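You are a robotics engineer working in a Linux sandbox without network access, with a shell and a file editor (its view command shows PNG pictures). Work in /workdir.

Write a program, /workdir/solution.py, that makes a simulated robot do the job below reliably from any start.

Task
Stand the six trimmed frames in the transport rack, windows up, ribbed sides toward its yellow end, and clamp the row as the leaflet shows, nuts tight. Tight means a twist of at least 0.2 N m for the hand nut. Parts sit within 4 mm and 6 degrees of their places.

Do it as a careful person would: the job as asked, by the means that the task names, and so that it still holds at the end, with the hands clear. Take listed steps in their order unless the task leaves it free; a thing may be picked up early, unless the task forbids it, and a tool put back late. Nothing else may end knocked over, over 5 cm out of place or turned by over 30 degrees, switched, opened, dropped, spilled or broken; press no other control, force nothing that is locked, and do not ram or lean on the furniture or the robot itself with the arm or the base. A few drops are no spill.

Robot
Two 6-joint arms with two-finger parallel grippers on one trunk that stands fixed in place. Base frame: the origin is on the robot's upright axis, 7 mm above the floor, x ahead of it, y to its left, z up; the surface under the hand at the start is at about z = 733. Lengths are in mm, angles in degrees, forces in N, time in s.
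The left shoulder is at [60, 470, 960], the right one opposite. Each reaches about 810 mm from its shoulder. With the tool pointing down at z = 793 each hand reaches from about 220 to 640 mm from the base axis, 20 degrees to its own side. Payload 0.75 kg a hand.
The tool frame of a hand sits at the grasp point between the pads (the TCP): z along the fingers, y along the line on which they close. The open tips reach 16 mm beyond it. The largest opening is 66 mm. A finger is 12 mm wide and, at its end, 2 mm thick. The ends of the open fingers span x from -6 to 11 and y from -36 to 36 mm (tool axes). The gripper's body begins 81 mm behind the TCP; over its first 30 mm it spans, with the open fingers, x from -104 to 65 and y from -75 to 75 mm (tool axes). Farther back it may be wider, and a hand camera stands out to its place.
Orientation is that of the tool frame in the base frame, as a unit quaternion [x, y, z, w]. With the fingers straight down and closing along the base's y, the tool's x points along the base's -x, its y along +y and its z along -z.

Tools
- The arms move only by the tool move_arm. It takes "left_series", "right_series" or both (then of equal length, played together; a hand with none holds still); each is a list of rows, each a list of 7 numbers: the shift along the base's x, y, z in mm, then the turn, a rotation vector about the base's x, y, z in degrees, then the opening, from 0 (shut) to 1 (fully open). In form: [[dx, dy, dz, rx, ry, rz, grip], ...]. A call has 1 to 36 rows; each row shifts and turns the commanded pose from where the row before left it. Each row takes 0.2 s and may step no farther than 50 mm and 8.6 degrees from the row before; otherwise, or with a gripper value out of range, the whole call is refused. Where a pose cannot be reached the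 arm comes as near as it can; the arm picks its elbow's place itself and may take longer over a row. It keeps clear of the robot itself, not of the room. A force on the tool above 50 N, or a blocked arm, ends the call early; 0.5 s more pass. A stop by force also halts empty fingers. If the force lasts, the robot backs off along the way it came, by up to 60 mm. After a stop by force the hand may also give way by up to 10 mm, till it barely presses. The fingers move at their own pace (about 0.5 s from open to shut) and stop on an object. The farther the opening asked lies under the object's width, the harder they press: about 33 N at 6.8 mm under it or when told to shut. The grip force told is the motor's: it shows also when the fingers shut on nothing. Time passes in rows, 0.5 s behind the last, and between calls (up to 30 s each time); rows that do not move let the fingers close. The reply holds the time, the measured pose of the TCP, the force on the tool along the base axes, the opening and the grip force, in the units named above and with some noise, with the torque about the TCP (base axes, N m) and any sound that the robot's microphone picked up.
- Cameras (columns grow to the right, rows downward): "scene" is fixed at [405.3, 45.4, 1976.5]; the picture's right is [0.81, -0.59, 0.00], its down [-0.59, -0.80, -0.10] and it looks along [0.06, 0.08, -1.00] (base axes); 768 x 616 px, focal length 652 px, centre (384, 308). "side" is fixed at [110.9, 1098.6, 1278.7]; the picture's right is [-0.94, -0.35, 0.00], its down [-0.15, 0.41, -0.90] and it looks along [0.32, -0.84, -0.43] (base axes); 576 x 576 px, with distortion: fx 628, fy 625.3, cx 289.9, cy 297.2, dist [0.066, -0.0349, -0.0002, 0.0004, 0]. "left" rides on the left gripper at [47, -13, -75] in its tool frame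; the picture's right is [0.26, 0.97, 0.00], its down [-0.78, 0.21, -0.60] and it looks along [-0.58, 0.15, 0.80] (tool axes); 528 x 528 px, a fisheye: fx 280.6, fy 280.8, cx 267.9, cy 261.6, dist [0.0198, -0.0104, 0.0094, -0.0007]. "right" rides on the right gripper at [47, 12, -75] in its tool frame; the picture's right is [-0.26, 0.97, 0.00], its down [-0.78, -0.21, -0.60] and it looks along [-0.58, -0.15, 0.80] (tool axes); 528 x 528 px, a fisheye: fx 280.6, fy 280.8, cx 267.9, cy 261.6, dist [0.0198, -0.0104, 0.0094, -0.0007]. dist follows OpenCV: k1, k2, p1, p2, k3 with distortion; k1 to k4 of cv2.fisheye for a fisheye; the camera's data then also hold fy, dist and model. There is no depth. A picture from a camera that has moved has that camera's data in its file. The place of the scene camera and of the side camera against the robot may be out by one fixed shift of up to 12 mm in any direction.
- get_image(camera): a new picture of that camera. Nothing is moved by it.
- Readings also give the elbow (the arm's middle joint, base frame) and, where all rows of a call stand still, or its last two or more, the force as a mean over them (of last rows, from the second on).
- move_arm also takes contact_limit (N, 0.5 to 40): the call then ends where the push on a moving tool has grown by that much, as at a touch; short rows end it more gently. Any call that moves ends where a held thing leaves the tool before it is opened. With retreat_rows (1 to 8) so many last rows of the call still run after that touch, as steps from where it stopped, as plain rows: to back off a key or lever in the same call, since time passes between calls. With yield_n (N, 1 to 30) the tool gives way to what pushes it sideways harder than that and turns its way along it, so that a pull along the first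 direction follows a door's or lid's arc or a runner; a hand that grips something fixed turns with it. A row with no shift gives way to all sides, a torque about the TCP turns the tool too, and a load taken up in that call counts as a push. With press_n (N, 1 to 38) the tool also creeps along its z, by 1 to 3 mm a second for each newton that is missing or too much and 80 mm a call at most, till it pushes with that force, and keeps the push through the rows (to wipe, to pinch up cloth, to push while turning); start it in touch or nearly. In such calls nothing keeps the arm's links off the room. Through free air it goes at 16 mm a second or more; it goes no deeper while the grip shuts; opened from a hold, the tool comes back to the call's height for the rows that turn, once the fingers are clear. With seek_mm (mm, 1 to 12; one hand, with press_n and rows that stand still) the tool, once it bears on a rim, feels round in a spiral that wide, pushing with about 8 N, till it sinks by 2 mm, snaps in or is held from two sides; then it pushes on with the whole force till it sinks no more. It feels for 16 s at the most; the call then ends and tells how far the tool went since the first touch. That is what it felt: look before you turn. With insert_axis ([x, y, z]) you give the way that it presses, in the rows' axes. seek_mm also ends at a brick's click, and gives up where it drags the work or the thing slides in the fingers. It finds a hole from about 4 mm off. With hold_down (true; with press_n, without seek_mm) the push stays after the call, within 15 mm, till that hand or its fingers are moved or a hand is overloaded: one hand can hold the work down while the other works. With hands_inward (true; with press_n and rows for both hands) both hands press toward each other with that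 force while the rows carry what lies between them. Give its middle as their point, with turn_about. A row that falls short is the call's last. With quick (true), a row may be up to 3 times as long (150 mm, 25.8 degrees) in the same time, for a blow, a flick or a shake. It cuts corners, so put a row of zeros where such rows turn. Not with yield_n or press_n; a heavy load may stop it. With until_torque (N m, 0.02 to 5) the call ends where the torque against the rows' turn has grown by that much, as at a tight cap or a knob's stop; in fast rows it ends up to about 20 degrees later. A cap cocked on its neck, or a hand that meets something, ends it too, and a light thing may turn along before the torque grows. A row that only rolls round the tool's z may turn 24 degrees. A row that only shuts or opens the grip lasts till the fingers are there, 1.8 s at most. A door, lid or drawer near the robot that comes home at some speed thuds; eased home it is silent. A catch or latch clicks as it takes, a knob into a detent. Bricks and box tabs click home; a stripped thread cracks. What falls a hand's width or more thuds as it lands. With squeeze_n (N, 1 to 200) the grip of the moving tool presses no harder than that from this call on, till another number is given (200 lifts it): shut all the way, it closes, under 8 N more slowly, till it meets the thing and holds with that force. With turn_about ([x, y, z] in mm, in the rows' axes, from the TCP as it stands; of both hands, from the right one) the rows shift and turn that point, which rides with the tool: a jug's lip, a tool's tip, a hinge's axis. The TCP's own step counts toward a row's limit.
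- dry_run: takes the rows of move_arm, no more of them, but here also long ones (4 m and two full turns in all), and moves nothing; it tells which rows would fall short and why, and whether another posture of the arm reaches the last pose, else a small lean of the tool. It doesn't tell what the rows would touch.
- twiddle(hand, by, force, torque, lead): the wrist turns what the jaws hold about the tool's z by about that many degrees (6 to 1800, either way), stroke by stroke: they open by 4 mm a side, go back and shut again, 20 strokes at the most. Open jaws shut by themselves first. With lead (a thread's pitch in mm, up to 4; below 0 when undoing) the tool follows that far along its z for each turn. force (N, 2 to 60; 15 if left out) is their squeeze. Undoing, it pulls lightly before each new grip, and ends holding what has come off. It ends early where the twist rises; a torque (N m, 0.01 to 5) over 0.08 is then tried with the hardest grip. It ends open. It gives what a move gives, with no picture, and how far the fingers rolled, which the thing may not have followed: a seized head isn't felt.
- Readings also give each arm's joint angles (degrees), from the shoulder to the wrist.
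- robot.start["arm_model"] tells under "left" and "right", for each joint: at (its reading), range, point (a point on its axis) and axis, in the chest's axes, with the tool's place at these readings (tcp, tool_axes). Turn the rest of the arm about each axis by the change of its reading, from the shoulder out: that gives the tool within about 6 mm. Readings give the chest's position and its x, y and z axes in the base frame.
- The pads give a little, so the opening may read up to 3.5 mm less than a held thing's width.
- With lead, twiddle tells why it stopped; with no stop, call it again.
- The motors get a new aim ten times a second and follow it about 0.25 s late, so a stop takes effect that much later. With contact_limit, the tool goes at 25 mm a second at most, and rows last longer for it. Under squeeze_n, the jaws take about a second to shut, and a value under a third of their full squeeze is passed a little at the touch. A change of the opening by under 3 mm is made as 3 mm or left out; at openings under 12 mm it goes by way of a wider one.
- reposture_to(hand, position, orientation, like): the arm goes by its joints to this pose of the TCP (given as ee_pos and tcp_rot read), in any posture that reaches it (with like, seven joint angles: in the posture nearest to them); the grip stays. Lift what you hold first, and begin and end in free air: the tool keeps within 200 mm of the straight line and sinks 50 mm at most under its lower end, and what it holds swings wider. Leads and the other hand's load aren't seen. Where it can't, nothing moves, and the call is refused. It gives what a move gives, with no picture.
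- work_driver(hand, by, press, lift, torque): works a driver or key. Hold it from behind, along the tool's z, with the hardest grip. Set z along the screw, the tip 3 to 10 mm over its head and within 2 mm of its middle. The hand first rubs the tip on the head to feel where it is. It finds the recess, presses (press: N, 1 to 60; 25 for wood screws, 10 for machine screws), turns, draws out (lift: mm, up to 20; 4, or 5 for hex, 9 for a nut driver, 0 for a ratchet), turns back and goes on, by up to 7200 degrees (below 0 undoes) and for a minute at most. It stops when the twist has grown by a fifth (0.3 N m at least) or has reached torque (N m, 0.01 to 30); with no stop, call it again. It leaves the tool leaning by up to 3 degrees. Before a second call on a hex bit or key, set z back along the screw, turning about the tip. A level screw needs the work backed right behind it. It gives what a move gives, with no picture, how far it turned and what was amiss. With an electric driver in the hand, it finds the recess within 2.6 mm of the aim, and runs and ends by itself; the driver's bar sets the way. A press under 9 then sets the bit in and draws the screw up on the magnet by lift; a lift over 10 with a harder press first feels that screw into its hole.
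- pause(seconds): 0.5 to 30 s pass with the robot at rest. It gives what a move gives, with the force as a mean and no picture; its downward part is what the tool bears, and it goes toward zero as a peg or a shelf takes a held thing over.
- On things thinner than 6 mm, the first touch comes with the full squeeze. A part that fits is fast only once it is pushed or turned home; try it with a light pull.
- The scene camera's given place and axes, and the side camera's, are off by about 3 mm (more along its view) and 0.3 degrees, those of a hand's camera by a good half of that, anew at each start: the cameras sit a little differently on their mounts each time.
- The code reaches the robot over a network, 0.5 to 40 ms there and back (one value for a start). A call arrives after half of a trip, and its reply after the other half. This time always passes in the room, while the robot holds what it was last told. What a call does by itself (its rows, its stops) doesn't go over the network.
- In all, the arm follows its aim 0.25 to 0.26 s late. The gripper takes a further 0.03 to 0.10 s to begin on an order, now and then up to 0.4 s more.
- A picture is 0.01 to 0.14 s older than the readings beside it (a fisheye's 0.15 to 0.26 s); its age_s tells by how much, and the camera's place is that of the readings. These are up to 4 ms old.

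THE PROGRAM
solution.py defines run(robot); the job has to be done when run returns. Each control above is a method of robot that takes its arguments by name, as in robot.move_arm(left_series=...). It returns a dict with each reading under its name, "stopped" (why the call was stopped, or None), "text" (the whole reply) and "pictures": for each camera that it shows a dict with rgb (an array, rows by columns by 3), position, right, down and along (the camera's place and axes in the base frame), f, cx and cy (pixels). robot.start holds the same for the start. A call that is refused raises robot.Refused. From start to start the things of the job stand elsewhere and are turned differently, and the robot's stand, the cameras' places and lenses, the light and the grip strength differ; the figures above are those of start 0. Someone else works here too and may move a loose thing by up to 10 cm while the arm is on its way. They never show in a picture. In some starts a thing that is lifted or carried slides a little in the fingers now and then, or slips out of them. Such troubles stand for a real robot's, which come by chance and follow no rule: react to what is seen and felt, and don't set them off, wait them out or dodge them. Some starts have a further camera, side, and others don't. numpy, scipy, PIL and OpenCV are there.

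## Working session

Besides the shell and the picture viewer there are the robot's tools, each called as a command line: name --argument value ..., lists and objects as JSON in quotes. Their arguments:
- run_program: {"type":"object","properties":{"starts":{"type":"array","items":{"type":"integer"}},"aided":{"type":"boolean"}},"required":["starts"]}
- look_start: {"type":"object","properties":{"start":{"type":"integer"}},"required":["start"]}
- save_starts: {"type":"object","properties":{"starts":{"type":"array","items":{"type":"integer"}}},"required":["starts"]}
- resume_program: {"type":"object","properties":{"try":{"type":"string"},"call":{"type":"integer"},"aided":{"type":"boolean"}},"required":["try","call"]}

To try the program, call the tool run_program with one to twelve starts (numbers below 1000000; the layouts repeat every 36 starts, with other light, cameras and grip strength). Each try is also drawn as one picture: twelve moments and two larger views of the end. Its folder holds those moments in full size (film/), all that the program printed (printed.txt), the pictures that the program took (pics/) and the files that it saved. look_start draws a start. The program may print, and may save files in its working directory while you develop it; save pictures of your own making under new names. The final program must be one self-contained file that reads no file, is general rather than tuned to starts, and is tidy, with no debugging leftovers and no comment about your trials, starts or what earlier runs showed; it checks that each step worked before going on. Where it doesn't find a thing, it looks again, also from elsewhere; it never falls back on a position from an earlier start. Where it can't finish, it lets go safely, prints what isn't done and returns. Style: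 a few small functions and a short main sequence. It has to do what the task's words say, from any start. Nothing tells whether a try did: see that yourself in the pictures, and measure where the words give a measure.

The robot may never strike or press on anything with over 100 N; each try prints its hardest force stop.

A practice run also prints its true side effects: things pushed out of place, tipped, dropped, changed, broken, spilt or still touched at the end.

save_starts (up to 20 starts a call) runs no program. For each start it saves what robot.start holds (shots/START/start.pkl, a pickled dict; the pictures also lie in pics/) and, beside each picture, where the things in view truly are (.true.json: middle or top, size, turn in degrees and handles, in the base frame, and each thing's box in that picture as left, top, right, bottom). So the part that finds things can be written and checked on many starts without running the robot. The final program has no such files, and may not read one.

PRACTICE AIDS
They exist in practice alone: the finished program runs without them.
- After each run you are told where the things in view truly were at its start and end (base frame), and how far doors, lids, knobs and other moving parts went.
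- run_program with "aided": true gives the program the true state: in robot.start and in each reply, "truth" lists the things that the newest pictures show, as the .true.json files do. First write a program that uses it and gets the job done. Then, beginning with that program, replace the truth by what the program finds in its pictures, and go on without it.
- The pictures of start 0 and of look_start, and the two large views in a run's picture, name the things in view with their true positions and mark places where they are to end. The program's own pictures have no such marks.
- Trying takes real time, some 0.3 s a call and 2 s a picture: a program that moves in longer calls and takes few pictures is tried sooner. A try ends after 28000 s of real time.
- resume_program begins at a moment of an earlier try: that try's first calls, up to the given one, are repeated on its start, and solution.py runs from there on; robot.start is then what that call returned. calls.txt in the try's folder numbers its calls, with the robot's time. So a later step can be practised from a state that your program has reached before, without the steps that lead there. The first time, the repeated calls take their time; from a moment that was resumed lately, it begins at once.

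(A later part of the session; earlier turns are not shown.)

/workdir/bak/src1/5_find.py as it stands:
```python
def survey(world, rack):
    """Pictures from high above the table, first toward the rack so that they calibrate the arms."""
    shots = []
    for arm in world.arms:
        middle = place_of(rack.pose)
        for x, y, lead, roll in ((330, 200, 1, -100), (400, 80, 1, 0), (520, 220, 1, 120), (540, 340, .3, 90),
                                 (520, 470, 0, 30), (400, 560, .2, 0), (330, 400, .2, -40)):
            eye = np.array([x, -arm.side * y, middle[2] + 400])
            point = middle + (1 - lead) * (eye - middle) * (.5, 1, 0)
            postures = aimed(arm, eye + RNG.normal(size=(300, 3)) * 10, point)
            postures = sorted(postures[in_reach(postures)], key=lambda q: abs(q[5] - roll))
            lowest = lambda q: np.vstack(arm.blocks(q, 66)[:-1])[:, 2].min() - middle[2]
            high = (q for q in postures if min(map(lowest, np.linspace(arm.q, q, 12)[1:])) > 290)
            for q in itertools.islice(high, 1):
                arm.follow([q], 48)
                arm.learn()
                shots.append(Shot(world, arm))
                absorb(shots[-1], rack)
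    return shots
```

```bash
cd /workdir && cat src/5_find.py src/6_paths.py
```

```text
# ---------------------------------------------------------------- finding the things

AWAY = np.array([-45., -20, 100, 0, 90, 0])
LOOKOUTS = [((330, 560), (330, 480), -60), ((470, 620), (470, 560), 0), ((490, 540), (490, 500), 40),
            ((470, 460), (470, 440), 80), ((490, 380), (490, 380), 120), ((470, 300), (470, 320), 60),
            ((320, 380), (330, 340), -40), ((330, 200), (460, 0), -100), ((400, 130), (460, 20), 0),
            ((520, 210), (540, 60), 120)]


def lookout(arm, eye, target, roll):
    """A posture in which the camera looks down on the table from above all things."""
    table, side = place_of(arm.world.table), np.array([1, -arm.side, 1])
    postures = aimed(arm, table + side * (*eye, 400) + RNG.normal(size=(400, 3)) * 8, table + side * (*target, 0))
    postures = sorted(postures[in_reach(postures)], key=lambda q: abs(q[5] - roll))
    high = (q for q in postures if all(np.vstack(arm.blocks(on_way, 66)[:-1])[:, 2].min() > table[2] + 290
                                       for on_way in np.linspace(arm.q, q, 10)[1:]))
    return next(high, arm.q)


def survey(world):
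    """Pictures of the whole table: by the scene camera, then by both hands as they sweep over it."""
    follow({arm: [np.r_[arm.q[0], AWAY[1:]], AWAY] for arm in world.arms}, 50)
    shots = [Shot(world)]
    for views in zip(LOOKOUTS, LOOKOUTS[::-1]):
        follow({arm: [lookout(arm, *view)] for arm, view in zip(world.arms, views)}, 60)
        for arm in world.arms:
            arm.learn()
            shots.append(Shot(world, arm))
    return shots


def paints_in(shot):
    """The paint of each pixel; WALL where the view is not clear."""
    def looks(rgb):
        return np.concatenate([6 * unit(rgb + 8), np.log(norm(rgb, axis=-1, keepdims=True) + 20)], -1)

    table = table_colour(shot)
    samples = np.vstack([table / 2, table, COLOURS[BLACK:STEEL]])
    return cKDTree(looks(samples)).query(looks(shot.rgb))[1].clip(TABLE) * shot.clear


def table_colour(shot):
    rgb = np.vstack([shot.rgb[::4, ::4].reshape(-1, 3), shot.world.colours[TABLE]])
    return np.median(rgb[(rgb[:, 0] < .7 * rgb[:, 1]) & (rgb[:, 1] > 45)], axis=0)


class Evidence:
    """For each cell of the space over the table, how well the pictures agree on each paint."""
    LOW, CELL, COUNT = np.array([130, -720, 7]), np.array([5, 5, 14]), np.array([175, 295, 13])

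    def __init__(self, shots):
        self.shots, self.world, self.table = shots, shots[0].world, shots[0].world.table
        self.cells = self.LOW + self.CELL * grid(*map(np.arange, self.COUNT))
        votes = np.zeros((len(self.cells), len(COLOURS)), np.float32)
        for shot in shots:
            paints = paints_in(shot)
            column, row = np.int32(shot.pixels(apply(self.table, self.cells)) + .5).clip(0, np.flip(paints.shape) - 1).T
            votes[np.arange(len(votes)), paints[row, column]] += 1
        share = votes / (votes[:, TABLE:].sum(1, keepdims=True) + .05 * len(shots))
        share[:, [BLACK, WHITE, GREY]] += share[:, [GREY, GREY, WHITE]] * [.3, .7, .7]
        self.value = share - np.minimum(4 * share[:, [TABLE]], 1) * (share + .3)
        bare = cv2.erode(np.uint8(share[:, TABLE].reshape(self.COUNT)[..., 0] > .5), None)
        patches = cv2.findContours(bare, cv2.RETR_EXTERNAL, cv2.CHAIN_APPROX_SIMPLE)[0]
        rim = np.vstack([patch[:, 0, ::-1] for patch in patches if cv2.contourArea(patch) > 1000])
        self.rim = self.LOW[:2] + self.CELL[:2] * rim

    def vacant(self):
        """For each cell: is it over the work top and not over a known thing?"""
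        plan = np.zeros(self.COUNT[:2], np.uint8)
        top = np.vstack([self.rim, self.rim + (150, 0)])
        for area in [top] + [apply(thing.pose, thing.shape.corners)[:, :2] for thing in self.world.things]:
            corners = np.int32((area - self.LOW[:2]) / self.CELL[:2] + .5)
            cv2.fillConvexPoly(plan, cv2.convexHull(corners[:, ::-1].copy()), int(area is top))
        return np.repeat(plan.ravel(), self.COUNT[2])[:, None]

    def index(self, points):
        steps = np.int32((points - self.LOW) / self.CELL + .5)
        return np.ravel_multi_index(np.moveaxis(steps, -1, 0), self.COUNT, mode="clip")

    def explain(self, thing):
        """No other thing stands where this one does."""
        corners = apply(thing.pose, thing.shape.corners)[:, None, :2] + grid((-3, 3), (-3, 3))
        self.value[self.over(Delaunay(np.vstack(corners)))] = -.3

    def over(self, area):
        return np.repeat(area.find_simplex(self.cells[::self.COUNT[2], :2]) >= 0, self.COUNT[2])

    def search(self, shape, rest):
        """Score and pose of the best place for a shape that rests this way: its paint inside it, not around it."""
        value, (pairs, paints) = np.where(self.vacant(), self.value, -.3), self.probes(shape, rest)
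        likely = (self.cells[:, 2] <= pairs[0, :, 2].max() + 1) * value[:, paints[0]].clip(0) ** 3 + 1e-9
        poses = pose(RNG.choice(self.cells, 15000, p=likely / likely.sum()) * (1, 1, 0))
        anchors = RNG.choice(pairs[0, paints == paints[0]], len(poses))
        poses = (poses @ turn(Z, RNG.uniform(0, 360, len(poses))) @ pose(anchors * (-1, -1, 0)))[:, None]
        for used, kept in zip((18, 36, 60, 90, 120, 240, 360, 360, 360), (200, 80, 40, 20, 8, 4, 2, 1, 1)):
            inside, outside = (value[self.index(apply(poses, side[:used])), paints[:used]] for side in pairs)
            scores = (inside - outside / 2).mean(2)
            best = poses[np.arange(len(poses)), scores.argmax(1)][np.argsort(-scores.max(1))[:kept]]
            x, y, angle = RNG.normal(size=(3, kept, 30)) * RNG.random((3, kept, 30)) * (np.arange(30) > 0) * 120 / used ** .5
            angle = angle * 80 / np.ptp(shape.corners) + 180 * (np.arange(30) > 26)
            poses = best[:, None] @ pose(np.stack([x, y, 0 * x], -1), angle[..., None] * Z)
        return scores.max(), self.table @ best[0] @ rest

    def probes(self, shape, rest):
        """Pairs of points just inside and just outside the shape, as many across each of its axes, and their paints."""
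        corners = apply(rest, shape.corners)
        points = RNG.uniform(corners.min(0), corners.max(0), (20000, 3))
        points[:, 2] = self.cells[self.index(points), 2]
        inside, axes = apply(inv(rest), points), RNG.integers(3, size=len(points))
        outside = inside + np.eye(3)[axes] * RNG.choice([-12, 12], (len(points), 1))
        across = (shape.distance(inside) < 0) & (shape.distance(outside) > 1) & (apply(rest, outside)[:, 2] > 0)
        paints = shape.paint[(abs(inside[:, None] - shape.mid) - shape.half).max(2).argmin(1)]
        paints = np.where(paints == YELLOW, YELLOW, shape.paint[0])
        groups = [np.flatnonzero(across & (paints == paint) & (axes == axis))
                  for paint in np.unique(paints)[::-1] for axis in range(3)]
        some = np.transpose([np.resize(group, 360) for group in groups if len(group)]).ravel()
        return apply(rest, np.array([inside[some], outside[some]])), paints[some]


def resting(kind, tip=0, height=0):
    """The pose of a thing that is tipped about its x and rests over the table's origin."""
    return pose((height - apply(turn(X, tip), SHAPES[kind].corners)[:, 2].min()) * Z) @ turn(X, tip)


STOCK = {"rack": (1, [(0,)]), "leaflet": (1, [(60,)]), "pad": (2, [(0,)]), "bar": (1, [(0,)]),
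         "frame": (6, [(90,), (0,)]), "tube": (2, [(0, 10)]), "board": (1, [(0,)]), "nut": (2, [(0,)])}
ON_TABLE = np.array([2, 2, 0, 0, 0, 1])


TURNED_ROUND = pose(-14 * Z, 180 * Y)


def try_out(shots, kind, M):
    """Fit a thing to the edges near a pose; returns by how many points the fitting edges lead, their share, the pose."""
    world = shots[0].world
    before, world.cov = (world.state.copy(), world.cov), world.cov / 1000
    thing = Thing(world, kind, M, 4 * ON_TABLE)
    near = sorted(shots, key=lambda shot: shot.distance(M))[:10]
    hunt(near, [thing])
    fitting = np.concatenate([[False], *[o.fitting() for shot in near for o in outlines_of(shot, [thing])]])
    M = world.things.pop().pose
    world.state, world.cov = before
    return (fitting - .4).sum(), fitting.sum() / (len(fitting) + 30), M


def pick_out(evidence, kind, guesses=()):
    """Add the most convincing thing of this kind to the world, if there is one."""
    tried = [try_out(evidence.shots, kind, M) for M in guesses]
    while len(tried) < 5 and max(tried, key=first, default=(0, 0))[1] < .6 - .05 * len(tried):
        score, M = max((evidence.search(SHAPES[kind], resting(kind, *way)) for way in STOCK[kind][1]), key=first)
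        tried.append(try_out(evidence.shots, kind, M) if score > .16 else (-np.inf, 0, M))
    log(kind, max(tried, key=first)[1], [t[1] for t in tried])
    _, share, M = max(tried, key=first)
    if share > .3:
        Thing(evidence.world, kind, M, 4 * ON_TABLE)


def refit(world, shots):
    for thing in world.things:
        if not thing.seat:
            thing.doubt(6, 2)
    for shot in sorted(shots, key=lambda shot: shot.distance(world.rack.pose)):
        absorb(shot)


def complete(evidence, kinds):
    for kind in kinds:
        for _ in range(STOCK[kind][0] - len(evidence.world.all(kind))):
            pick_out(evidence, kind)


def get_bearings(world, shots):
    """Calibrate the arms from scratch, first by what the scene camera shows, then by the brighter things."""
    world.things, world.state, world.cov = [], 0 * world.state, world.first_cov.copy()
    world.colours[TABLE] = table_colour(shots[0])
    complete(Evidence(shots[:1]), ["rack", "leaflet", "bar", "pad", "board", "nut"])
    if not world.all("rack"):
        raise Trouble("the rack is not to be seen")
    spot(shots[0], world.rack, [(10, 3)] * 3)
    for arm in world.arms:
        own = sorted((shot for shot in shots if shot.arm is arm), key=lambda shot: shot.distance(world.rack.pose))
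        hunt(own, world.things)
        for shot in own:
            absorb(shot)
    world.things = [world.rack]
    complete(Evidence(shots), [kind for kind in STOCK if kind != "frame"])
    world.cov = world.first_cov.copy()
    refit(world, shots)


def find_things(world, shots):
    """Confirm each loose thing where it was, or else find it anew."""
    evidence = Evidence(shots)
    world.area = Delaunay(evidence.rim)
    complete(evidence, STOCK)
    for thing in [thing for thing in world.things[1:] if not thing.seat]:
        world.things.remove(thing)
        standing_frame = thing.kind == "frame" and thing.pose[2, 1] > .9
        pick_out(evidence, thing.kind, [thing.pose, thing.pose @ TURNED_ROUND] if standing_frame else [thing.pose])
    refit(world, shots)
# ---------------------------------------------------------------- free space, paths and views

SPARE, BACK_OFF = 6, pose(-45 * Z)


class Space:
    """The room that an arm has, as it is believed now; the other arm may be thought of in another posture."""

    def __init__(self, arm, without=None, other=None):
        self.arm, self.solids = arm, arm.world.solids(without or arm.held)
        corners = np.array([apply(M, shape.corners) for shape, M in self.solids])
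        self.low, self.high = corners.min(1) - 45, corners.max(1) + 45
        self.other = cKDTree(np.vstack(arm.other.blocks(arm.other.q if other is None else other, 40)))
        carrying = arm.held and not without
        self.load = apply(inv(arm.tool) @ arm.held.pose, arm.held.shape.points) if carrying else np.zeros((0, 3))

    def distances(self, points, table=True):
        """How far each point is from all things, 45 mm at most."""
        least = np.full(len(points), 45.)
        about = ((points.max(0) > self.low) & (points.min(0) < self.high)).all(1)
        about[0] &= table
        for (shape, M), low, high in itertools.compress(zip(self.solids, self.low, self.high), about):
            near = ((points > low) & (points < high)).all(1)
            if near.any():
                least[near] = np.minimum(least[near], shape.distance((points[near] - place_of(M)) @ M[:3, :3]))
        return least

    def clearance(self, q, opening=None):
        """The least distance of the arm and its load from anything; all but the fingertips get a margin."""
        blocks = self.arm.blocks(q, opening or self.arm.opening)
        tips = np.vstack(blocks[:4] + [apply(self.arm.fk(q), self.load)])
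        points = np.vstack([tips] + blocks[4:])
        to_things = self.distances(points) - 4.5 * (np.arange(len(points)) >= len(tips))
        return min(to_things.min(), self.other.query(points[::3], distance_upper_bound=60)[0].min() - 20)

    def room(self, tool, width):
        """The clearance of the open hand as it goes to a grasp and back."""
        least = np.inf
        for q in self.arm.ik(line(tool @ BACK_OFF @ pose(-22 * Z), tool, 3))[::-1]:
            if least > 0:
                least = min(least, self.clearance(q, width + SPARE) - .5)
        return least


def route(arm, goal):
    """Joint angles to pass through on a free way to the goal, found by growing a tree from each end."""
    space, ends = Space(arm), np.array([arm.q, goal])
    tight, places = np.array([space.clearance(q) - 1 for q in ends]), place_of(arm.fk(ends))
    attempt = 0

    def free(a, b):
        share, length = 0, abs(b - a) @ [11, 11, 8, 5, 6, 3] + 1e-6
        while share < 1:
            q = a + share * (b - a)
            away = (norm(places - place_of(arm.fk(q)), axis=1) - attempt / 2).clip(0)
            spare = space.clearance(q) - min(18, *(tight + .12 * away))
            if spare < 0:
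                return False
            share += (8 + spare) / length
        return True

    def shortened(path):
        last = next(k for k in range(len(path) - 1, 0, -1) if k == 1 or free(path[0], path[k]))
        return [path[last]] + (shortened(path[last:]) if last < len(path) - 1 else [])

    if tight[1] < -2 or not in_reach(goal, slack=4):
        raise Trouble(f"the {arm.name} arm has no room at its goal")
    if free(*ends):
        return [goal]
    trees = [[ends[0]]], [[goal]]
    for attempt in range(1500):
        mine, theirs = trees[attempt % 2], trees[1 - attempt % 2]
        branch = mine[int(len(mine) * RNG.random() ** .6)]
        M, size = arm.fk(branch[-1]), RNG.uniform(15, 130)
        way = Z * RNG.uniform(0, 2) + (unit(arm.shoulder - place_of(M)) + RNG.normal(size=3)) * RNG.random() ** 2
        q = arm.ik(pose(size * unit(way)) @ M) + RNG.normal(size=6) * size / 8 * (RNG.random() < attempt / 600)
        if in_reach(q, slack=2) and free(q, branch[-1]):
            mine.append(branch + [q])
            partner = min(theirs, key=lambda path: norm(path[-1] - q) * RNG.random() / len(path))
            if free(partner[-1], q):
                path = mine[-1] + partner[::-1]
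                return shortened(path[::-1] if attempt % 2 else path)
    raise Trouble(f"the {arm.name} arm finds no free way")


def travel(arm, goal):
    if abs(goal - arm.q).max() > 1:
        for q in route(arm, goal):
            follow({arm: [q]}, 32 if arm.held else 55)
        arm.learn()


def aimed(arm, eyes, point):
    """Postures, rolled at random, in which the camera sees the point past the fingers from these places."""
    x, y, z = unit(point - eyes).T
    sight = pose(eyes) @ turn(Z, np.degrees(np.arctan2(y, x))) @ turn(Y, np.degrees(np.arccos(z)))
    return arm.ik(sight @ turn(Z, RNG.uniform(0, 360, len(eyes))) @ turn(X, -22) @ inv(arm.mount))


def best_view(arm, thing, point, taken):
    """The worth and posture of a good view of the thing near the point, unlike the sight lines taken."""
    sights = unit(RNG.normal(size=(4000, 3)) + .5 * Z)
    distance = RNG.uniform(150, 480, len(sights))
    eyes = point + sights * distance[:, None]
    postures, likeness = aimed(arm, eyes, point), np.max(abs(sights @ np.transpose([.7 * Z, *taken])), axis=1)
    worth = in_reach(postures) * (sights[:, 2] > .1) * np.sqrt(1 - likeness.clip(.5) ** 2) / distance
    worth /= 1 + norm(postures - arm.q, axis=1) / 600
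    space, views = Space(arm), [(0, arm.q)]
    for k in np.argsort(-worth)[:np.count_nonzero(worth)]:
        if len(views) > 12 or worth[k] < max(view[0] for view in views):
            break
        if space.clearance(postures[k], 66) > 25:
            edges = apply(thing.pose, visible_edges(thing, eyes[k], space.solids)[0])
            alone = visible_edges(thing, eyes[k], [(thing.shape, thing.pose)])[0]
            unhidden = space.other.query(np.linspace(edges, eyes[k], 16), distance_upper_bound=16)[0].min(0) > 15
            views.append((worth[k] * unhidden.sum() / max(1, len(alone)), postures[k]))
    return max(views, key=first)


def inspect(thing, count, point=None):
    """Look at a thing from several sides with the free hands; returns how well it fits, 0 to 1."""
    world, taken, fits = thing.world, [], []
    point = apply(thing.pose, thing.shape.corners).mean(0) if point is None else point
    for _ in range(count):
        views = [(*best_view(arm, thing, point, taken), arm) for arm in world.arms if not arm.held]
        worth, posture, arm = max(views, key=first)
        travel(arm, posture)
        if arm.jaws < 66:
            arm.grip(66)
        shot = Shot(world, arm)
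        fits.append(absorb(shot, thing).get(thing, 0))
        taken.append(unit(place_of(shot.pose) - point))
    return np.mean(fits)
```

```bash
cd /workdir && cat src/7_grasps.py src/8_skills.py src/hook.py src/exp.py src/exp2.py
```

```text
# ---------------------------------------------------------------- grasps and stopovers

def grasps(point, closing, approach, width, tilts, cost=0, leans=(0,)):
    """Tool poses in a thing's frame, tilted about the closing line, with their widths and costs."""
    base = pose(point, spin_of(np.transpose([np.cross(closing, approach), closing, approach])))
    return [(base @ turn(X, lean) @ turn(Y, tilt) @ pose(-9 * Z, roll * Z), width, cost + (tilt / 70) ** 2 + abs(lean) / 12)
            for tilt, lean, roll in itertools.product(tilts, leans, (0, 180))]


def fitting(kind, *families):
    """Those grasps in which the open hand is clear of the thing itself."""
    body, distance = np.vstack(PALM + [apply(mount, CAMERA) for mount in MOUNTS.values()]), SHAPES[kind].distance
    good = [(M, width, cost) for M, width, cost in itertools.chain(*families) if distance(apply(M, body)).min() > 6
            and distance(apply(M, np.vstack(fingers(width + SPARE) + fingers(width + 2 * SPARE)))).min() > 1.5]
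    return [np.array(column) for column in zip(*good)]


SWEEP = range(-60, 61, 10)
GRASPS = {
    "frame": fitting("frame", *[grasps((x, 67, -10), Z, -Y, 16, SWEEP, abs(x) / 40) for x in (-60, -35, 0, 25, 62)],
                     *[grasps((x, 68, -s * 3 - 10), Y, s * Z, 14.5, SWEEP, 1 + abs(x) / 60)
                       for x in (-35, 0, 25) for s in (-1, 1)]),
    "pad": fitting("pad", grasps((0, 0, 33), X, -Z, 20, SWEEP),
                   grasps((0, 80, 37), X, -unit(Y + Z), 20, range(-30, 41, 10))),
    "tube": fitting("tube", *[grasps(z * Z, Y, -Z, 20, range(0, 91, 10), (68 - z) / 100) for z in (68, 40, 0)]),
    "bar": fitting("bar", *[grasps((s * x, 0, 3), Y, -Z, 30, SWEEP, abs(x - 145) / 50, (-20, -10, 0, 10, 20))
                            for x in (85, 115, 145, 176) for s in (-1, 1)]),
    "nut": fitting("nut", grasps(2.5 * Z, Y, -Z, 30, range(0, 71, 5))),
}
ROUND = turn(Z, np.arange(0, 360, 15))
SYMMETRIES = {"frame": pose()[None], "pad": pose(spin=180 * np.array([0 * X, X, Y, Z])), "bar": pose()[None],
              "tube": np.vstack([ROUND, ROUND @ turn(X, 180)]), "nut": ROUND}


def strain(q):
    """The cost of a posture: a stretched arm is less exact."""
    return np.where(in_reach(q), 12 / (q[..., 2] - 22).clip(1) + (q[..., 3] / 200) ** 2 + (q[..., 5] / 190) ** 6, np.inf)


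Hold = collections.namedtuple("Hold", "cost arm grasp width")


def holds_at(thing, M, *also):
    """For each arm and kind of grasp, the best hold on the thing at M that also reaches the further poses."""
    tools, widths, costs = GRASPS[thing.kind]
    ways, holds = SYMMETRIES[thing.kind] @ tools[:, None], {}
    needed = np.array([M @ ways @ BACK_OFF] + [place @ ways for place in (M, *also)])
    for arm in thing.world.arms:
        space = Space(arm, thing, AWAY)
        for k, strains in enumerate(strain(arm.ik(needed)).max(0)):
            for way in np.argsort(strains)[:np.isfinite(strains).sum()]:
                room = space.room(M @ ways[k, way], widths[k])
                if room > 0:
                    hold = Hold(strains[way] + costs[k] / 2 + 4 / (room + 1), arm, ways[k, way], widths[k])
                    holds[arm, k] = min(holds.get((arm, k), hold), hold, key=first)
                if room > 3:
                    break
    return holds


def raised(M, height):
    return pose(height * Z) @ M


def stopovers(thing, count):
    """Poses in which the thing stands upright on free table."""
    world, corners = thing.world, thing.shape.corners + 8 * np.sign(thing.shape.corners)
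    poses = pose(RNG.uniform((200, -600, 0), (720, 650, 0), (count, 3)), np.outer(RNG.uniform(0, 360, count), Z))
    poses = world.table @ poses @ resting(thing.kind, 90 * (thing.kind == "frame"))
    poses = poses[(world.area.find_simplex(apply(poses, corners)[..., :2]) >= 0).all(1)]
    space = Space(world.arms[0], thing)
    for point in thing.shape.surface(45):
        poses = poses[space.distances(apply(poses, point[None])[:, 0], table=False) > 22] if len(poses) else poses
    return poses


def meeting_places(thing, count):
    """Poses in the air between the arms."""
    poses = pose(RNG.uniform((300, -120, 200), (520, 120, 380), (count, 3)), RNG.normal(size=(count, 3)) * 15)
    tips = np.full(count, 90) if thing.kind == "frame" else RNG.uniform(0, 360, count)
    return thing.world.table @ poses @ turn(Z, RNG.uniform(0, 360, count)) @ turn(X, tips)


def draw_holds(thing, holds, poses):
    """A hold drawn at random for each pose, cheap ones more often: costs, holds, tool poses."""
    costs, symmetries = np.array([hold.cost for hold in holds]), RNG.choice(SYMMETRIES[thing.kind], len(poses))
    drawn = RNG.choice(len(holds), len(poses), p=np.exp(-costs) / np.exp(-costs).sum())
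    tools = poses @ symmetries @ np.array([hold.grasp for hold in holds])[drawn]
    strains = strain(holds[0].arm.ik(np.array([tools, tools @ BACK_OFF, raised(tools, 45)]))).max(0)
    return costs[drawn] + strains, [holds[k] for k in drawn], tools


def exchange(thing, takes, leaves, in_air):
    """The cheapest change from one of these holds to one of those: cost, both holds and their tool poses."""
    places = meeting_places(thing, 15000) if in_air else stopovers(thing, 15000)
    if not (takes and leaves and len(places)):
        return None
    poses = RNG.choice(places, 15000)
    (cost, old, old_tools), (more, new, new_tools) = (draw_holds(thing, holds, poses) for holds in (takes, leaves))
    apart = norm(place_of((old_tools - new_tools) @ pose(-40 * Z)), axis=1)
    cost = cost + more + in_air * (110 / (apart + 1)) ** 3
    for k in np.argsort(cost)[:min(200, np.isfinite(cost).sum())]:
        ends = (old[k], old_tools[k]), (new[k], new_tools[k])
        if all(Space(hold.arm, thing, other.arm.ik(its_tool) if in_air else AWAY).room(tool, hold.width) > 10 * in_air
               for (hold, tool), (other, its_tool) in (ends, ends[::-1])):
            return cost[k] + 2 * (not in_air), old[k], new[k], old_tools[k], new_tools[k], in_air
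    return None


def best_exchange(thing, takes, leaves):
    """By hand-over or by way of the table, whichever is cheaper."""
    found = [exchange(thing, [hold for hold in takes if hold.arm is giver], [hold for hold in leaves if hold.arm is taker], in_air)
             for giver, taker in itertools.product(thing.world.arms, repeat=2)
             for in_air in {False, giver is not taker and thing.kind != "nut"}]
    return min(filter(None, found), key=first, default=None)


Seat = collections.namedtuple("Seat", "kind local depth")
UPRIGHT, BAR_Z = turn(Z, 90) @ turn(X, 90), FLOOR + 158
SEATS = [*[Seat("frame", pose((x, 0, FLOOR + 75)) @ UPRIGHT, WALLS - FLOOR) for x in range(-105, 106, 42)],
         *[Seat("pad", pose((s * 138.2, 0, FLOOR + .7), s * 4.5 * Y) @ pose(45 * Z), WALLS - FLOOR) for s in (-1, 1)],
         *[Seat("tube", pose((x, 0, FLOOR + 78)), STUD_TOP - FLOOR) for x in (-STUD_X, STUD_X)],
         Seat("bar", pose(BAR_Z * Z), STUD_TOP - BAR_Z + 2),
         *[Seat("nut", pose((x, 0, STUD_TOP + 5)), 3) for x in (-STUD_X, STUD_X)]]


# ---------------------------------------------------------------- taking and putting

IN_HAND, IN_RACK = [1.5, 1.5, 1.5, 2, 4, 2], [1.5, 1.5, 3, 1.5, 1.5, 1]


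def hold_of(arm):
    return inv(arm.held.pose) @ arm.tool


def roomy_opening(arm, thing, tool, width):
    """The opening that leaves the fingers most room, on their inner and their outer sides."""
    space = Space(arm, thing)
    return max(width + np.arange(SPARE, 21, 2), key=lambda opening: min(
        (opening - width) / 2, 1 + space.around(apply(tool, np.vstack(fingers(opening))) + 8 * Z)))


def pick(arm, thing, hold, width):
    travel(arm.other, PARKED)
    arm.grip(roomy_opening(arm, thing, thing.pose @ hold, width))
    travel(arm, arm.ik(thing.pose @ hold @ BACK_OFF))
    absorb(Shot(arm.world, arm), thing)
    arm.settle(thing.pose @ hold @ pose(-24 * Z), within=1.5)
    arm.settle(thing.pose @ hold, within=1.2)
    arm.grip(0)
    log('gripped', arm.opening, place_of(inv(thing.pose) @ arm.tool) - place_of(hold))
    if arm.opening < 4:
        raise Trouble(f"the fingers missed the {thing.kind}")
    thing.put(thing.pose, arm, IN_HAND)
    arm.held = thing
    arm.glide(pose(45 * Z) @ arm.tool, 8)
    log('lifted', arm.read - arm.wanted, place_of(arm.fk(arm.read) - arm.fk(arm.wanted)))
    arm.learn()
    absorb(Shot(arm.world, arm), thing)


def above(arm, seat, height):
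    return pose(height * Z) @ seat.pose @ hold_of(arm)


def lower(arm, seat):
    thing = arm.held
    foot = thing.shape.corners[np.argsort(apply(seat.pose, thing.shape.corners)[:, 2])[:4]]
    arm.settle(above(arm, seat, seat.depth + 9), within=2)
    arm.settle(above(arm, seat, seat.depth + 4), apply(inv(hold_of(arm)), foot))
    log('hover', place_of(thing.pose - seat.pose), spin_of(thing.pose @ inv(seat.pose)))
    for height in sorted({max(seat.depth - 10, -3), -3}, reverse=True):
        arm.glide(above(arm, seat, height), 4 if seat.depth < 50 or height > 0 else 12)
        log('down', height, place_of(thing.pose - seat.pose), spin_of(thing.pose @ inv(seat.pose)), arm.read - arm.wanted)
        if (thing.pose - seat.pose)[2, 3] > max(height, 0) + 5:
            return False
    return True


def let_go(arm, width, sigma):
    thing, M = arm.held, arm.held.pose
    arm.grip(roomy_opening(arm, thing, arm.tool, width))
    thing.put(M, arm.world, sigma)
    arm.held = None
    arm.glide(arm.tool @ BACK_OFF)
    arm.learn()


def put_down(arm, seat, opening):
    thing = arm.held
    travel(arm, arm.ik(above(arm, seat, seat.depth + 18)))
    for attempt in range(3):
        thing.doubt(1, 2)
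        if seat.depth and thing.kind != "pad":
            inspect(thing, 2)
        absorb(Shot(arm.world, arm), thing)
        log('in hand', arm.world.state[thing.error])
        if lower(arm, seat):
            break
        arm.glide(above(arm, seat, seat.depth + 18))
    if thing.kind != 'nut' or not seat.depth:
        let_go(arm, opening, IN_RACK)


import pickle, time, os, traceback
np.set_printoptions(suppress=True,precision=2,linewidth=200)
NAMES={'transport rack':('rack',(0,0,-95)),'trimmed frame':('frame',(7,0,0)),'foam pad':('pad',(0,0,0)),'spacer tube':('tube',(0,0,0)),'hold-down bar':('bar',(0,0,0)),'hand nut':('nut',(0,0,0)),'peg board':('board',(0,0,-20)),'leaflet':('leaflet',(0,-23.7,0.7))}
class Dev: n=0; calls=0; truth=[]; all={}; t0=time.time(); time=0; rt=0; reply=None; f=None; save=True
def log(*a):
    if Dev.f is None: Dev.f=open('log.txt','w')
    print('[%d %.0fs %.0f/%.0f]'%(Dev.calls,Dev.time,Dev.rt,time.time()-Dev.t0),*a,file=Dev.f,flush=True)
def true_pose(t):
    k,o=NAMES[t['name']]; M=pose(t['centre'])@turn(Z,t.get('yaw',0))@turn(X,t.get('tilt',0))@pose(o)
    return k,(M@turn(X,60) if k=='leaflet' else M)
class Proxy:
    def __init__(s,r): s.r=r; s.start=r.start; s.Refused=r.Refused; s.see(r.start)
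    def see(s,r):
        if r.get('truth') and r.get('pictures'):
            Dev.truth=[t for t in r['truth'] if t['name'] in NAMES and abs(t['centre'][1])<750]
            for t in Dev.truth: Dev.all[t['name'],tuple(t['centre'])]=t
    def __getattr__(s,n):
        f=getattr(s.r,n)
        def g(**k):
            t=time.time(); r=f(**k); Dev.rt+=time.time()-t; Dev.calls+=1; Dev.time=r.get('time',Dev.time); s.see(r)
            if n!='get_image': Dev.reply=r
            extra={k:v for k,v in r.items() if not k.startswith(('left','right','chest')) and k not in('time','text','pictures','truth') and v}
            if extra: log('REPLY',extra)
            return r
        return g
def terr(thing):
    c=[(norm(place_of(M-thing.pose)),i,M,t) for i,t in enumerate(Dev.truth) for k,M in [true_pose(t)] if k==thing.kind]
    if not c or min(c)[0]>60: return None
    _,_,M,t=min(c); return np.r_[place_of(thing.pose@inv(pose(NAMES[t['name']][1])))-t['centre'],spin_of(thing.pose@inv(M))].round(1)
def draw(shot,name,arms=False):
    im=cv2.resize((255*(shot.rgb[:,:,::-1]/255)**.7).astype(np.uint8),None,fx=2,fy=2,interpolation=cv2.INTER_CUBIC)
    for o in outlines_of(shot,shot.world.things):
        for p,ok in zip(o.pixels(shot.world.state),o.fitting()):
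            x,y=np.round((p+.5)*2-1).astype(int); im[y:y+2,x:x+2]=(0,255,255) if ok else (0,0,255)
    m=cv2.resize(shot.clear,None,fx=2,fy=2); im[cv2.morphologyEx(m,cv2.MORPH_GRADIENT,np.ones((2,2)))>0]=(255,0,255)
    cv2.imwrite(name+'.jpg',im,[1,88])
_absorb=absorb
def absorb(shot,*focus):
    before=[t.pose for t in focus]; fits=_absorb(shot,*focus); Dev.n+=1; name='v%03d'%Dev.n
    if Dev.save: draw(shot,name)
    log(name,shot.arm.name if shot.arm else 'scene',' '.join('%s%s%d'%('*'*(t in focus),t.kind[:2],min(9,10*f)) for t,f in fits.items()),*[x for t,b in zip(focus,before) for x in('d%d moved %.1f %.1f'%(norm(place_of(shot.pose-t.pose)),*gap(b,t.pose)),'err',terr(t))])
    return fits
def checkpoint(world,tag=''):
    r=world.robot; world.robot=None; pickle.dump(dump(world),open('ck%d.pkl'%Dev.calls,'wb')); world.robot=r; log('checkpoint',tag)
import io
class Pk(pickle.Pickler):
    def persistent_id(s,o): return o.__name__ if isinstance(o,type) and globals().get(o.__name__) is o and o.__module__==__name__ else None
class Un(pickle.Unpickler):
    def persistent_load(s,n): return globals()[n]
def dump(o): b=io.BytesIO(); Pk(b).dump(o); return b.getvalue()
def undump(f): return Un(io.BytesIO(pickle.load(open(f,'rb')))).load()
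def setup(robot):
    world=World(robot)
    for arm in world.arms: arm.resync(); arm.follow([arm.ik(pose(Z*(1100-arm.tool[2,3]))@arm.tool),PARKED],48); arm.learn()
    shot=Shot(world); T=[true_pose(t) for t in Dev.all.values()]; K=[M for k,M in T if k=='rack'][0]; world.state[world.height]=K[2,3]-740
    rack=Thing(world,'rack',K,[5,5,0,0,0,2]); absorb(shot,rack)
    shots=[shot]+survey(world,rack)
    for s in shots: s.rgb=np.uint8(s.rgb)
    world.robot=None; pickle.dump(dump((world,shots,list(Dev.all.values()))),open('survey.pkl','wb')); world.robot=robot
    for s in shots: s.rgb=np.float32(s.rgb)
    for t in Dev.all.values():
        k,M=true_pose(t)
        if k!='rack': Thing(world,k,pose(Z*(rack.pose-K)[2,3])@M,[3,3,0,0,0,2])
    for s in shots: absorb(s)
    Dev.truth=list(Dev.all.values())
    for t in world.things: log(t.kind,terr(t))
    log(world.state[:37]); log(np.sqrt(np.diag(world.cov))[:37])
    world.area=Delaunay(np.vstack([apply(t.pose,t.shape.corners)[:,:2] for t in world.things]))
    return world
def run(robot):
  try:
    robot=Proxy(robot)
    if robot.start['time']>0:
        world=undump(RESUME); world.robot=robot; Dev.calls=int(RESUME.split('ck')[-1][:-4])
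        for t in world.things: t.shape=SHAPES[t.kind]
    else: world=setup(robot)
    for i,(kind,seat) in enumerate(seats_of(world.all('rack')[0])):
        if any(t.seat==i for t in world.things) or i not in STEPS: continue
        checkpoint(world,(i,kind))
        thing=min((t for t in world.all(kind) if t.seat is None),key=lambda t:norm(place_of(t.pose-seat.pose))+1000*((t.pose[1,3]>-150)!=(i<4))*(kind=='frame'))
        for leg in range(3):
            inspect(thing,1)
            arm,hold,opening,target=next_leg(thing,seat); log('LEG',kind,arm.name,place_of(hold),hold[:3,2],hold[:3,1],place_of(target.pose),target.depth)
            pick(arm,thing,hold,opening); put_down(arm,target,opening)
            if target.depth: break
        thing.seat=i
        if kind=='nut': break
        inspect(thing,1); log('SEATED',place_of(thing.pose-target.pose),spin_of(thing.pose@inv(target.pose)))
    checkpoint(world,'end')
  except Exception: log(traceback.format_exc()); print(traceback.format_exc()[-800:])
STEPS=[6,7,8,9,10,11]; RESUME="/workdir/runs/010_start9/ck120.pkl"
def run(robot):
  try:
    robot=Proxy(robot); world=World(robot)
    for arm in world.arms: arm.resync()
    shots=survey(world)
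    for s in shots: s.rgb=np.uint8(s.rgb); log(s.arm and s.postures[s.arm][0],place_of(s.pose))
    world.robot=None; pickle.dump(dump((world,shots,list(Dev.all.values()))),open('survey.pkl','wb'))
  except Exception: log(traceback.format_exc()); print(traceback.format_exc()[-800:])
```

```bash
cd /workdir && cat dev/lib.py dev/t6.py dev/t9.py dev/exp_nut.py dev/ed.py dev/mont.py; ls; ls runs shots
```

```text
import sys,glob,json,pickle,os
os.environ['OPENBLAS_NUM_THREADS']='1'
src=''.join(open(f).read() for f in sorted(glob.glob('/workdir/src/[1-9]_*.py')))+open('/workdir/src/hook.py').read()
_f='/tmp/fake_src%d.py'%os.getpid(); open(_f,'w').write(src); exec(compile(src,_f,'exec'))
cv2.setNumThreads(1)
def log(*a): pass
Dev.save=False
def load(f):
    if isinstance(f,int): f=sorted(glob.glob(f'/workdir/runs/*_start{f}/survey.pkl'))[-1]
    w,shots,truth=undump(f)
    for s in shots: s.rgb=cv2.GaussianBlur(np.float32(s.rgb),(0,0),.7) if not hasattr(s,"clear") else np.float32(s.rgb); s.clear=s.clear_view()
    Dev.truth=truth
    return w,shots,truth
HAVE=sorted({int(f.split('start')[1].split('/')[0]) for f in glob.glob('/workdir/runs/*/survey.pkl')})
class FR:
    def __init__(s,i): s.start=pickle.load(open(f'/workdir/shots/{i%36}/start.pkl','rb')); s.t=0
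_load=load
def load(f):
    w0,shots,truth=_load(f); w=World(FR(0))
    for s in shots:
        s.world=w; s.arm=s.arm and w.arms[w0.arms.index(s.arm)]; s.postures={w.arms[w0.arms.index(a)]:p for a,p in s.postures.items()}
    return w,shots,truth
def fake_world(i):
    w=World(FR(i)); th={}
    for f in glob.glob(f'/workdir/shots/{i}/pics/*.true.json'):
        for t in json.load(open(f))['things']:
            if t['name'] in NAMES and abs(t['centre'][1])<750: th[t['name'],tuple(t['centre'])]=true_pose(t)
    th=sorted(th.values(),key=lambda p:p[0]!='rack'); R=th[0][1]
    w.state[w.height]=R[2,3]-740
    for k,M in th: Thing(w,k,M,[1,1,0,0,0,1])
    w.area=Delaunay(np.vstack([apply(t.pose,t.shape.corners)[:,:2] for t in w.things]))
    if not w.all('leaflet'):
        R=R@turn(Z,180*(R[1,0]>0)); Thing(w,'leaflet',R@pose((-25,225,0))@resting('leaflet',60),[1,1,0,0,0,1])
    for a in w.arms: a.read=a.wanted=AWAY; a.command=a.fk(AWAY)
    return w
exec(open('lib.py').read())
EXTRA=1
def errs(w):
    R=[M for k,M in map(true_pose,Dev.truth) if k=='rack'][0]; D=R@inv(w.things[0].pose); o=[]
    for t in w.things[1:]:
        c=[(gap(D@t.pose,M)) for k,M in map(true_pose,Dev.truth) if k==t.kind]
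        if c:
            d,a=min(c); a=0 if t.kind in('nut','tube') else a if t.kind in('frame','leaflet') else min(a,180-a)
            o.append('%s%.0f/%.0f'%(t.kind[:2],d,a)+'!!!'*int(d>9 or a>5))
    return ' '.join(o)
for st in eval(sys.argv[1]):
    w,shots,truth=load(st); t0=time.time(); L=[]
    def log(*a):
        if a[0][0]!='v': L.append(a[0][:1]+'%d'%(100*a[1])+(' '+''.join(str(min(9,int(f*10))) for f in a[2]) if len(a)>2 else ''))
    find_things(w,shots)
    print(st,'%.0fs'%(time.time()-t0),' '.join(L)); print('    ',errs(w),flush=True)
exec(open('lib.py').read())
def d(h,M):
    T=M@h.grasp; return '%s%d%s@%d(%.1f)'%(h.arm.name[0].upper(),np.degrees(np.arccos(-T[2,2]*.999999)),'v' if abs(T[2,1])>.7 else 'l' if abs(T[2,1])>.1 else '',(h.grasp@pose(9*Z))[0,3]*1.001,h.cost)
for st in eval(sys.argv[1]):
    w=fake_world(st); out=[]; t0=time.time()
    for seat in SEATS:
        M=w.rack.pose@seat.local
        free=sorted((t for t in w.all(seat.kind) if not t.seat),key=lambda t:((inv(w.rack.pose)@t.pose)[0,3]>0,gap(t.pose,M)[0]))
        also=[raised(M,seat.depth+15)]+[M@turn(Z,-35)]*(seat.kind=='nut')
        if seat.kind=='bar' and M[:3,0]@free[0].pose[:3,0]<0: free[0].local=free[0].local@turn(Z,180)
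        leaves=holds_at(free[0],M,*also); o=None; T={}
        for thing in free:
            T[thing]=takes=holds_at(thing,thing.pose,raised(thing.pose,45)); c=takes.keys()&leaves.keys()
            if seat.kind=='bar': o='+'.join(d(leaves[min(cc,key=lambda k:takes[k].cost+leaves[k].cost)],M) if (cc:=[k for k in c if k[0] is a]) else 'XXX%d/%d'%(sum(k[0] is a for k in takes),sum(k[0] is a for k in leaves)) for a in w.arms); break
            if c: o=d(leaves[min(c,key=lambda k:takes[k].cost+leaves[k].cost)],M); break
        for thing in free if not o else [thing]:
            if o: break
            e=best_exchange(thing,T[thing].values(),leaves.values())
            if e: o=e[1].arm.name[0]+'_^'[e[5]]+d(e[2],M); break
        out.append(seat.kind[0]+':'+(o or 'XXX%d'%len(leaves)))
        thing.put(M@(pose(-45*Z)@turn(Y,-4.5*np.sign(seat.local[0,3]))@pose(45*Z) if seat.kind=='pad' else pose()),w,ON_TABLE); thing.seat=seat
    print(st,' '.join(out).replace('@0',''),'%.0fs'%(time.time()-t0),flush=True)
NUT_HOME, PITCH = 186, 1.25

def longest_stroke(arm, nut):
    """Tool poses around the nut's middle along the longest clockwise turn that the arm can make."""
    space, best = Space(arm, nut), []
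    home = place_of(nut.carrier.pose @ pose([*nut.local[:2, 3], NUT_HOME]))
    for hold in GRASPS["nut"][0]:
        ring, stroke = pose(2 * Z) @ turn(Z, -np.arange(0, 720, 8)) @ hold, []
        low, high = (arm.ik(pose(home + height * Z) @ ring) for height in (0, 12))
        usable = in_reach(low) & in_reach(high) & (abs(low - np.roll(low, 1, 0)).max(1) < 25)
        for tool, q, fine in zip(ring, low, usable) if usable.sum() > 2 * len(best) else ():
            stroke = stroke + [tool] if fine and space.clearance(q, 46) > 1 and space.clear_body(q) else []
            best = max(best, stroke, key=len)
    return np.array(best)

def nut_truth(arm,tag='',pic=True):
    r=Dev.reply
    if pic: Shot(arm.world,arm)
    t=min((t for t in Dev.truth if t['name']=='hand nut'),key=lambda t:-t['centre'][2])
    log(tag,pic and list({k:v for k,v in t.items() if k not in('box','name','size','foot_top_z')}.values()),[t['yaw'] for t in Dev.truth if 'rack' in t['name']],'miss',arm.read-arm.wanted,'lag',spin_of(arm.fk(arm.read)@inv(arm.fk(arm.wanted)))[2].round(2),'open',arm.opening,'T',arm.torque[2])
def run(robot):
  try:
    robot=Proxy(robot)
    world=undump(RESUME); world.robot=robot; Dev.calls=int(RESUME.split('ck')[-1][:-4])
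    world.depends_on=world.height; rack=world.all('rack')[0]
    for a in world.arms: a.depends_on=a.joint_error
    for t in world.things: t.shape=SHAPES[t.kind]; t.depends_on=np.r_[t.error,t.carrier.depends_on]
    for t in world.things:
        if t.seat is not None and t.kind!='nut': t.put(t.pose,rack,IN_RACK)
    arm=world.arms[0]; nut=arm.held; seat=seats_of(rack)[11][1]
    seat.local=seat.local@turn(Z,spin_of(inv(seat.pose)@nut.pose)[2])
    arm.glide(pose(15*Z)@arm.tool); arm.learn()
    nut.put(arm.tool@nut.local,arm,[1.5,1.5,1.5,1,1,1])
    arm.glide(arm.tool@pose(-22*X)); arm.learn()
    absorb(Shot(world,arm),nut); log(world.state[nut.error])
    arm.settle(above(arm,seat,12),within=2)
    arm.settle(above(arm,seat,6),place_of(inv(hold_of(arm)))[None],.4); nut_truth(arm,'hover')
    arm.glide(above(arm,seat,-8),4); nut_truth(arm,'down more')
    for r in (1.2,2.4):
        if Dev.truth and max(t['centre'][2] for t in Dev.truth if t['name']=='hand nut')<942: break
        arm.follow(arm.ik(pose(r*turn(Z,np.arange(0,361,45))[:,:3,0])@above(arm,seat,-7)),4); nut_truth(arm,('ring',r))
    c=place_of(nut.pose); about=lambda a: pose(c)@turn(Z,a)@pose(-c)
    arm.glide(about(-50)@above(arm,seat,-7),30); nut_truth(arm,50)
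    arm.grip(46); nut.put(seat.pose,rack,[.1,.1,1,0,0,0]); arm.held=None
    travel(arm.other,PARKED)
    stroke=longest_stroke(arm,nut); log(len(stroke),stroke[0],[place_of(inv(rack.pose)@t.pose) for t in world.things if t.carrier is rack])
    arm.glide(pose(30*Z)@arm.tool); travel(arm,arm.ik(pose(place_of(nut.pose)+30*Z)@stroke[0]))
    for k in range(14):
        rack.doubt(1.5,.5); absorb(Shot(world,arm),nut)
        c=place_of(nut.pose); h=(inv(rack.pose)@nut.pose)[2,3]-NUT_HOME; log('height',h)
        arm.settle(pose(c)@stroke[0],within=1.2); arm.grip(0)
        P=arm.ik(pose(c-np.outer(np.arange(len(stroke)),Z)*PITCH/45)@stroke)
        if h>2.2:
            try: arm.follow(P,40,until_torque=.3)
            except Trouble as e: log(e); break
            nut_truth(arm,('stroke',k),False)
        else:
            for i,q in enumerate(P):
                if i%3 and arm.torque[2]<.14: continue
                arm.follow([q],40); nut_truth(arm,('slow',i),abs(arm.torque[2])>.15)
                n=globals().get('N',0)+(arm.torque[2]>.3); globals()['N']=n
                if n>5: break
            if n>5: break
        nut.local=pose(-Z*len(P)*PITCH/45)@nut.local
        arm.grip(46); arm.follow(arm.ik(pose(c+4*Z)@stroke[::3][::-1]),100); arm.learn()
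    arm.grip(46)
  except Exception: log(traceback.format_exc()); print(traceback.format_exc()[-800:])
RESUME="/workdir/runs/012_start9/ck396.pkl"
def rep(f,*pairs):
    f='/workdir/src/'+f; s=open(f).read()
    for a,b in zip(pairs[::2],pairs[1::2]):
        assert s.count(a)==1,(s.count(a),a); s=s.replace(a,b)
    open(f,'w').write(s)
def between(f,a,b,new):
    f='/workdir/src/'+f; s=open(f).read(); i=s.index(a); j=s.index(b,i+1) if b else len(s); open(f,'w').write(s[:i]+new+s[j:])
import cv2,numpy as np,sys
# usage: mont.py out cols scale [rot] files...
out,cols,sc=sys.argv[1],int(sys.argv[2]),float(sys.argv[3])
fs=sys.argv[4:]
rot=False;gam=1
while fs[0] in('rot',) or fs[0].startswith('g='):
    if fs[0]=='rot': rot=True
    else: gam=float(fs[0][2:])
    fs=fs[1:]
ims=[cv2.imread(f) for f in fs]
if rot: ims=[i[::-1,::-1] for i in ims]
ims=[(255*(i/255.)**gam).astype(np.uint8) for i in ims]
ims=[cv2.resize(i,None,fx=sc,fy=sc,interpolation=cv2.INTER_AREA if sc<1 else cv2.INTER_CUBIC) for i in ims]
H=max(i.shape[0] for i in ims);W=max(i.shape[1] for i in ims)
M=np.zeros((H*((len(ims)+cols-1)//cols),W*cols,3),np.uint8)
for k,i in enumerate(ims):
    i=np.ascontiguousarray(i); cv2.putText(i,fs[k].split('/')[-1][:-4],(3,12),0,0.4,(0,255,255),1)
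    M[k//cols*H:k//cols*H+i.shape[0],k%cols*W:k%cols*W+i.shape[1]]=i
cv2.imwrite(out,M)
bak
dev
mk.sh
pics
runs
shots
solution.py
src
start0
runs:
003_start4
004_start0
005_start0
005_start4
005_start9
006_start4
007_start9
008_start0
008_start4
008_start9
009_start9
010_start9
011_start9
012_start9
013_start9
014_start9
015_start9
016_start9
017_start9
018_start9
019_start9
020_start9
021_start0
021_start1
021_start2
021_start3
021_start4
021_start5
022_start13
022_start18
022_start23
022_start25
022_start27
022_start31
022_start6
022_start8
024_start6

shots:
0
1
10
11
110
12
13
14
147
15
16
17
18
184
19
2
20
21
22
221
23
24
25
258
26
27
28
29
295
3
30
31
32
33
332
34
35
36
369
4
5
6
7
73
8
9
```

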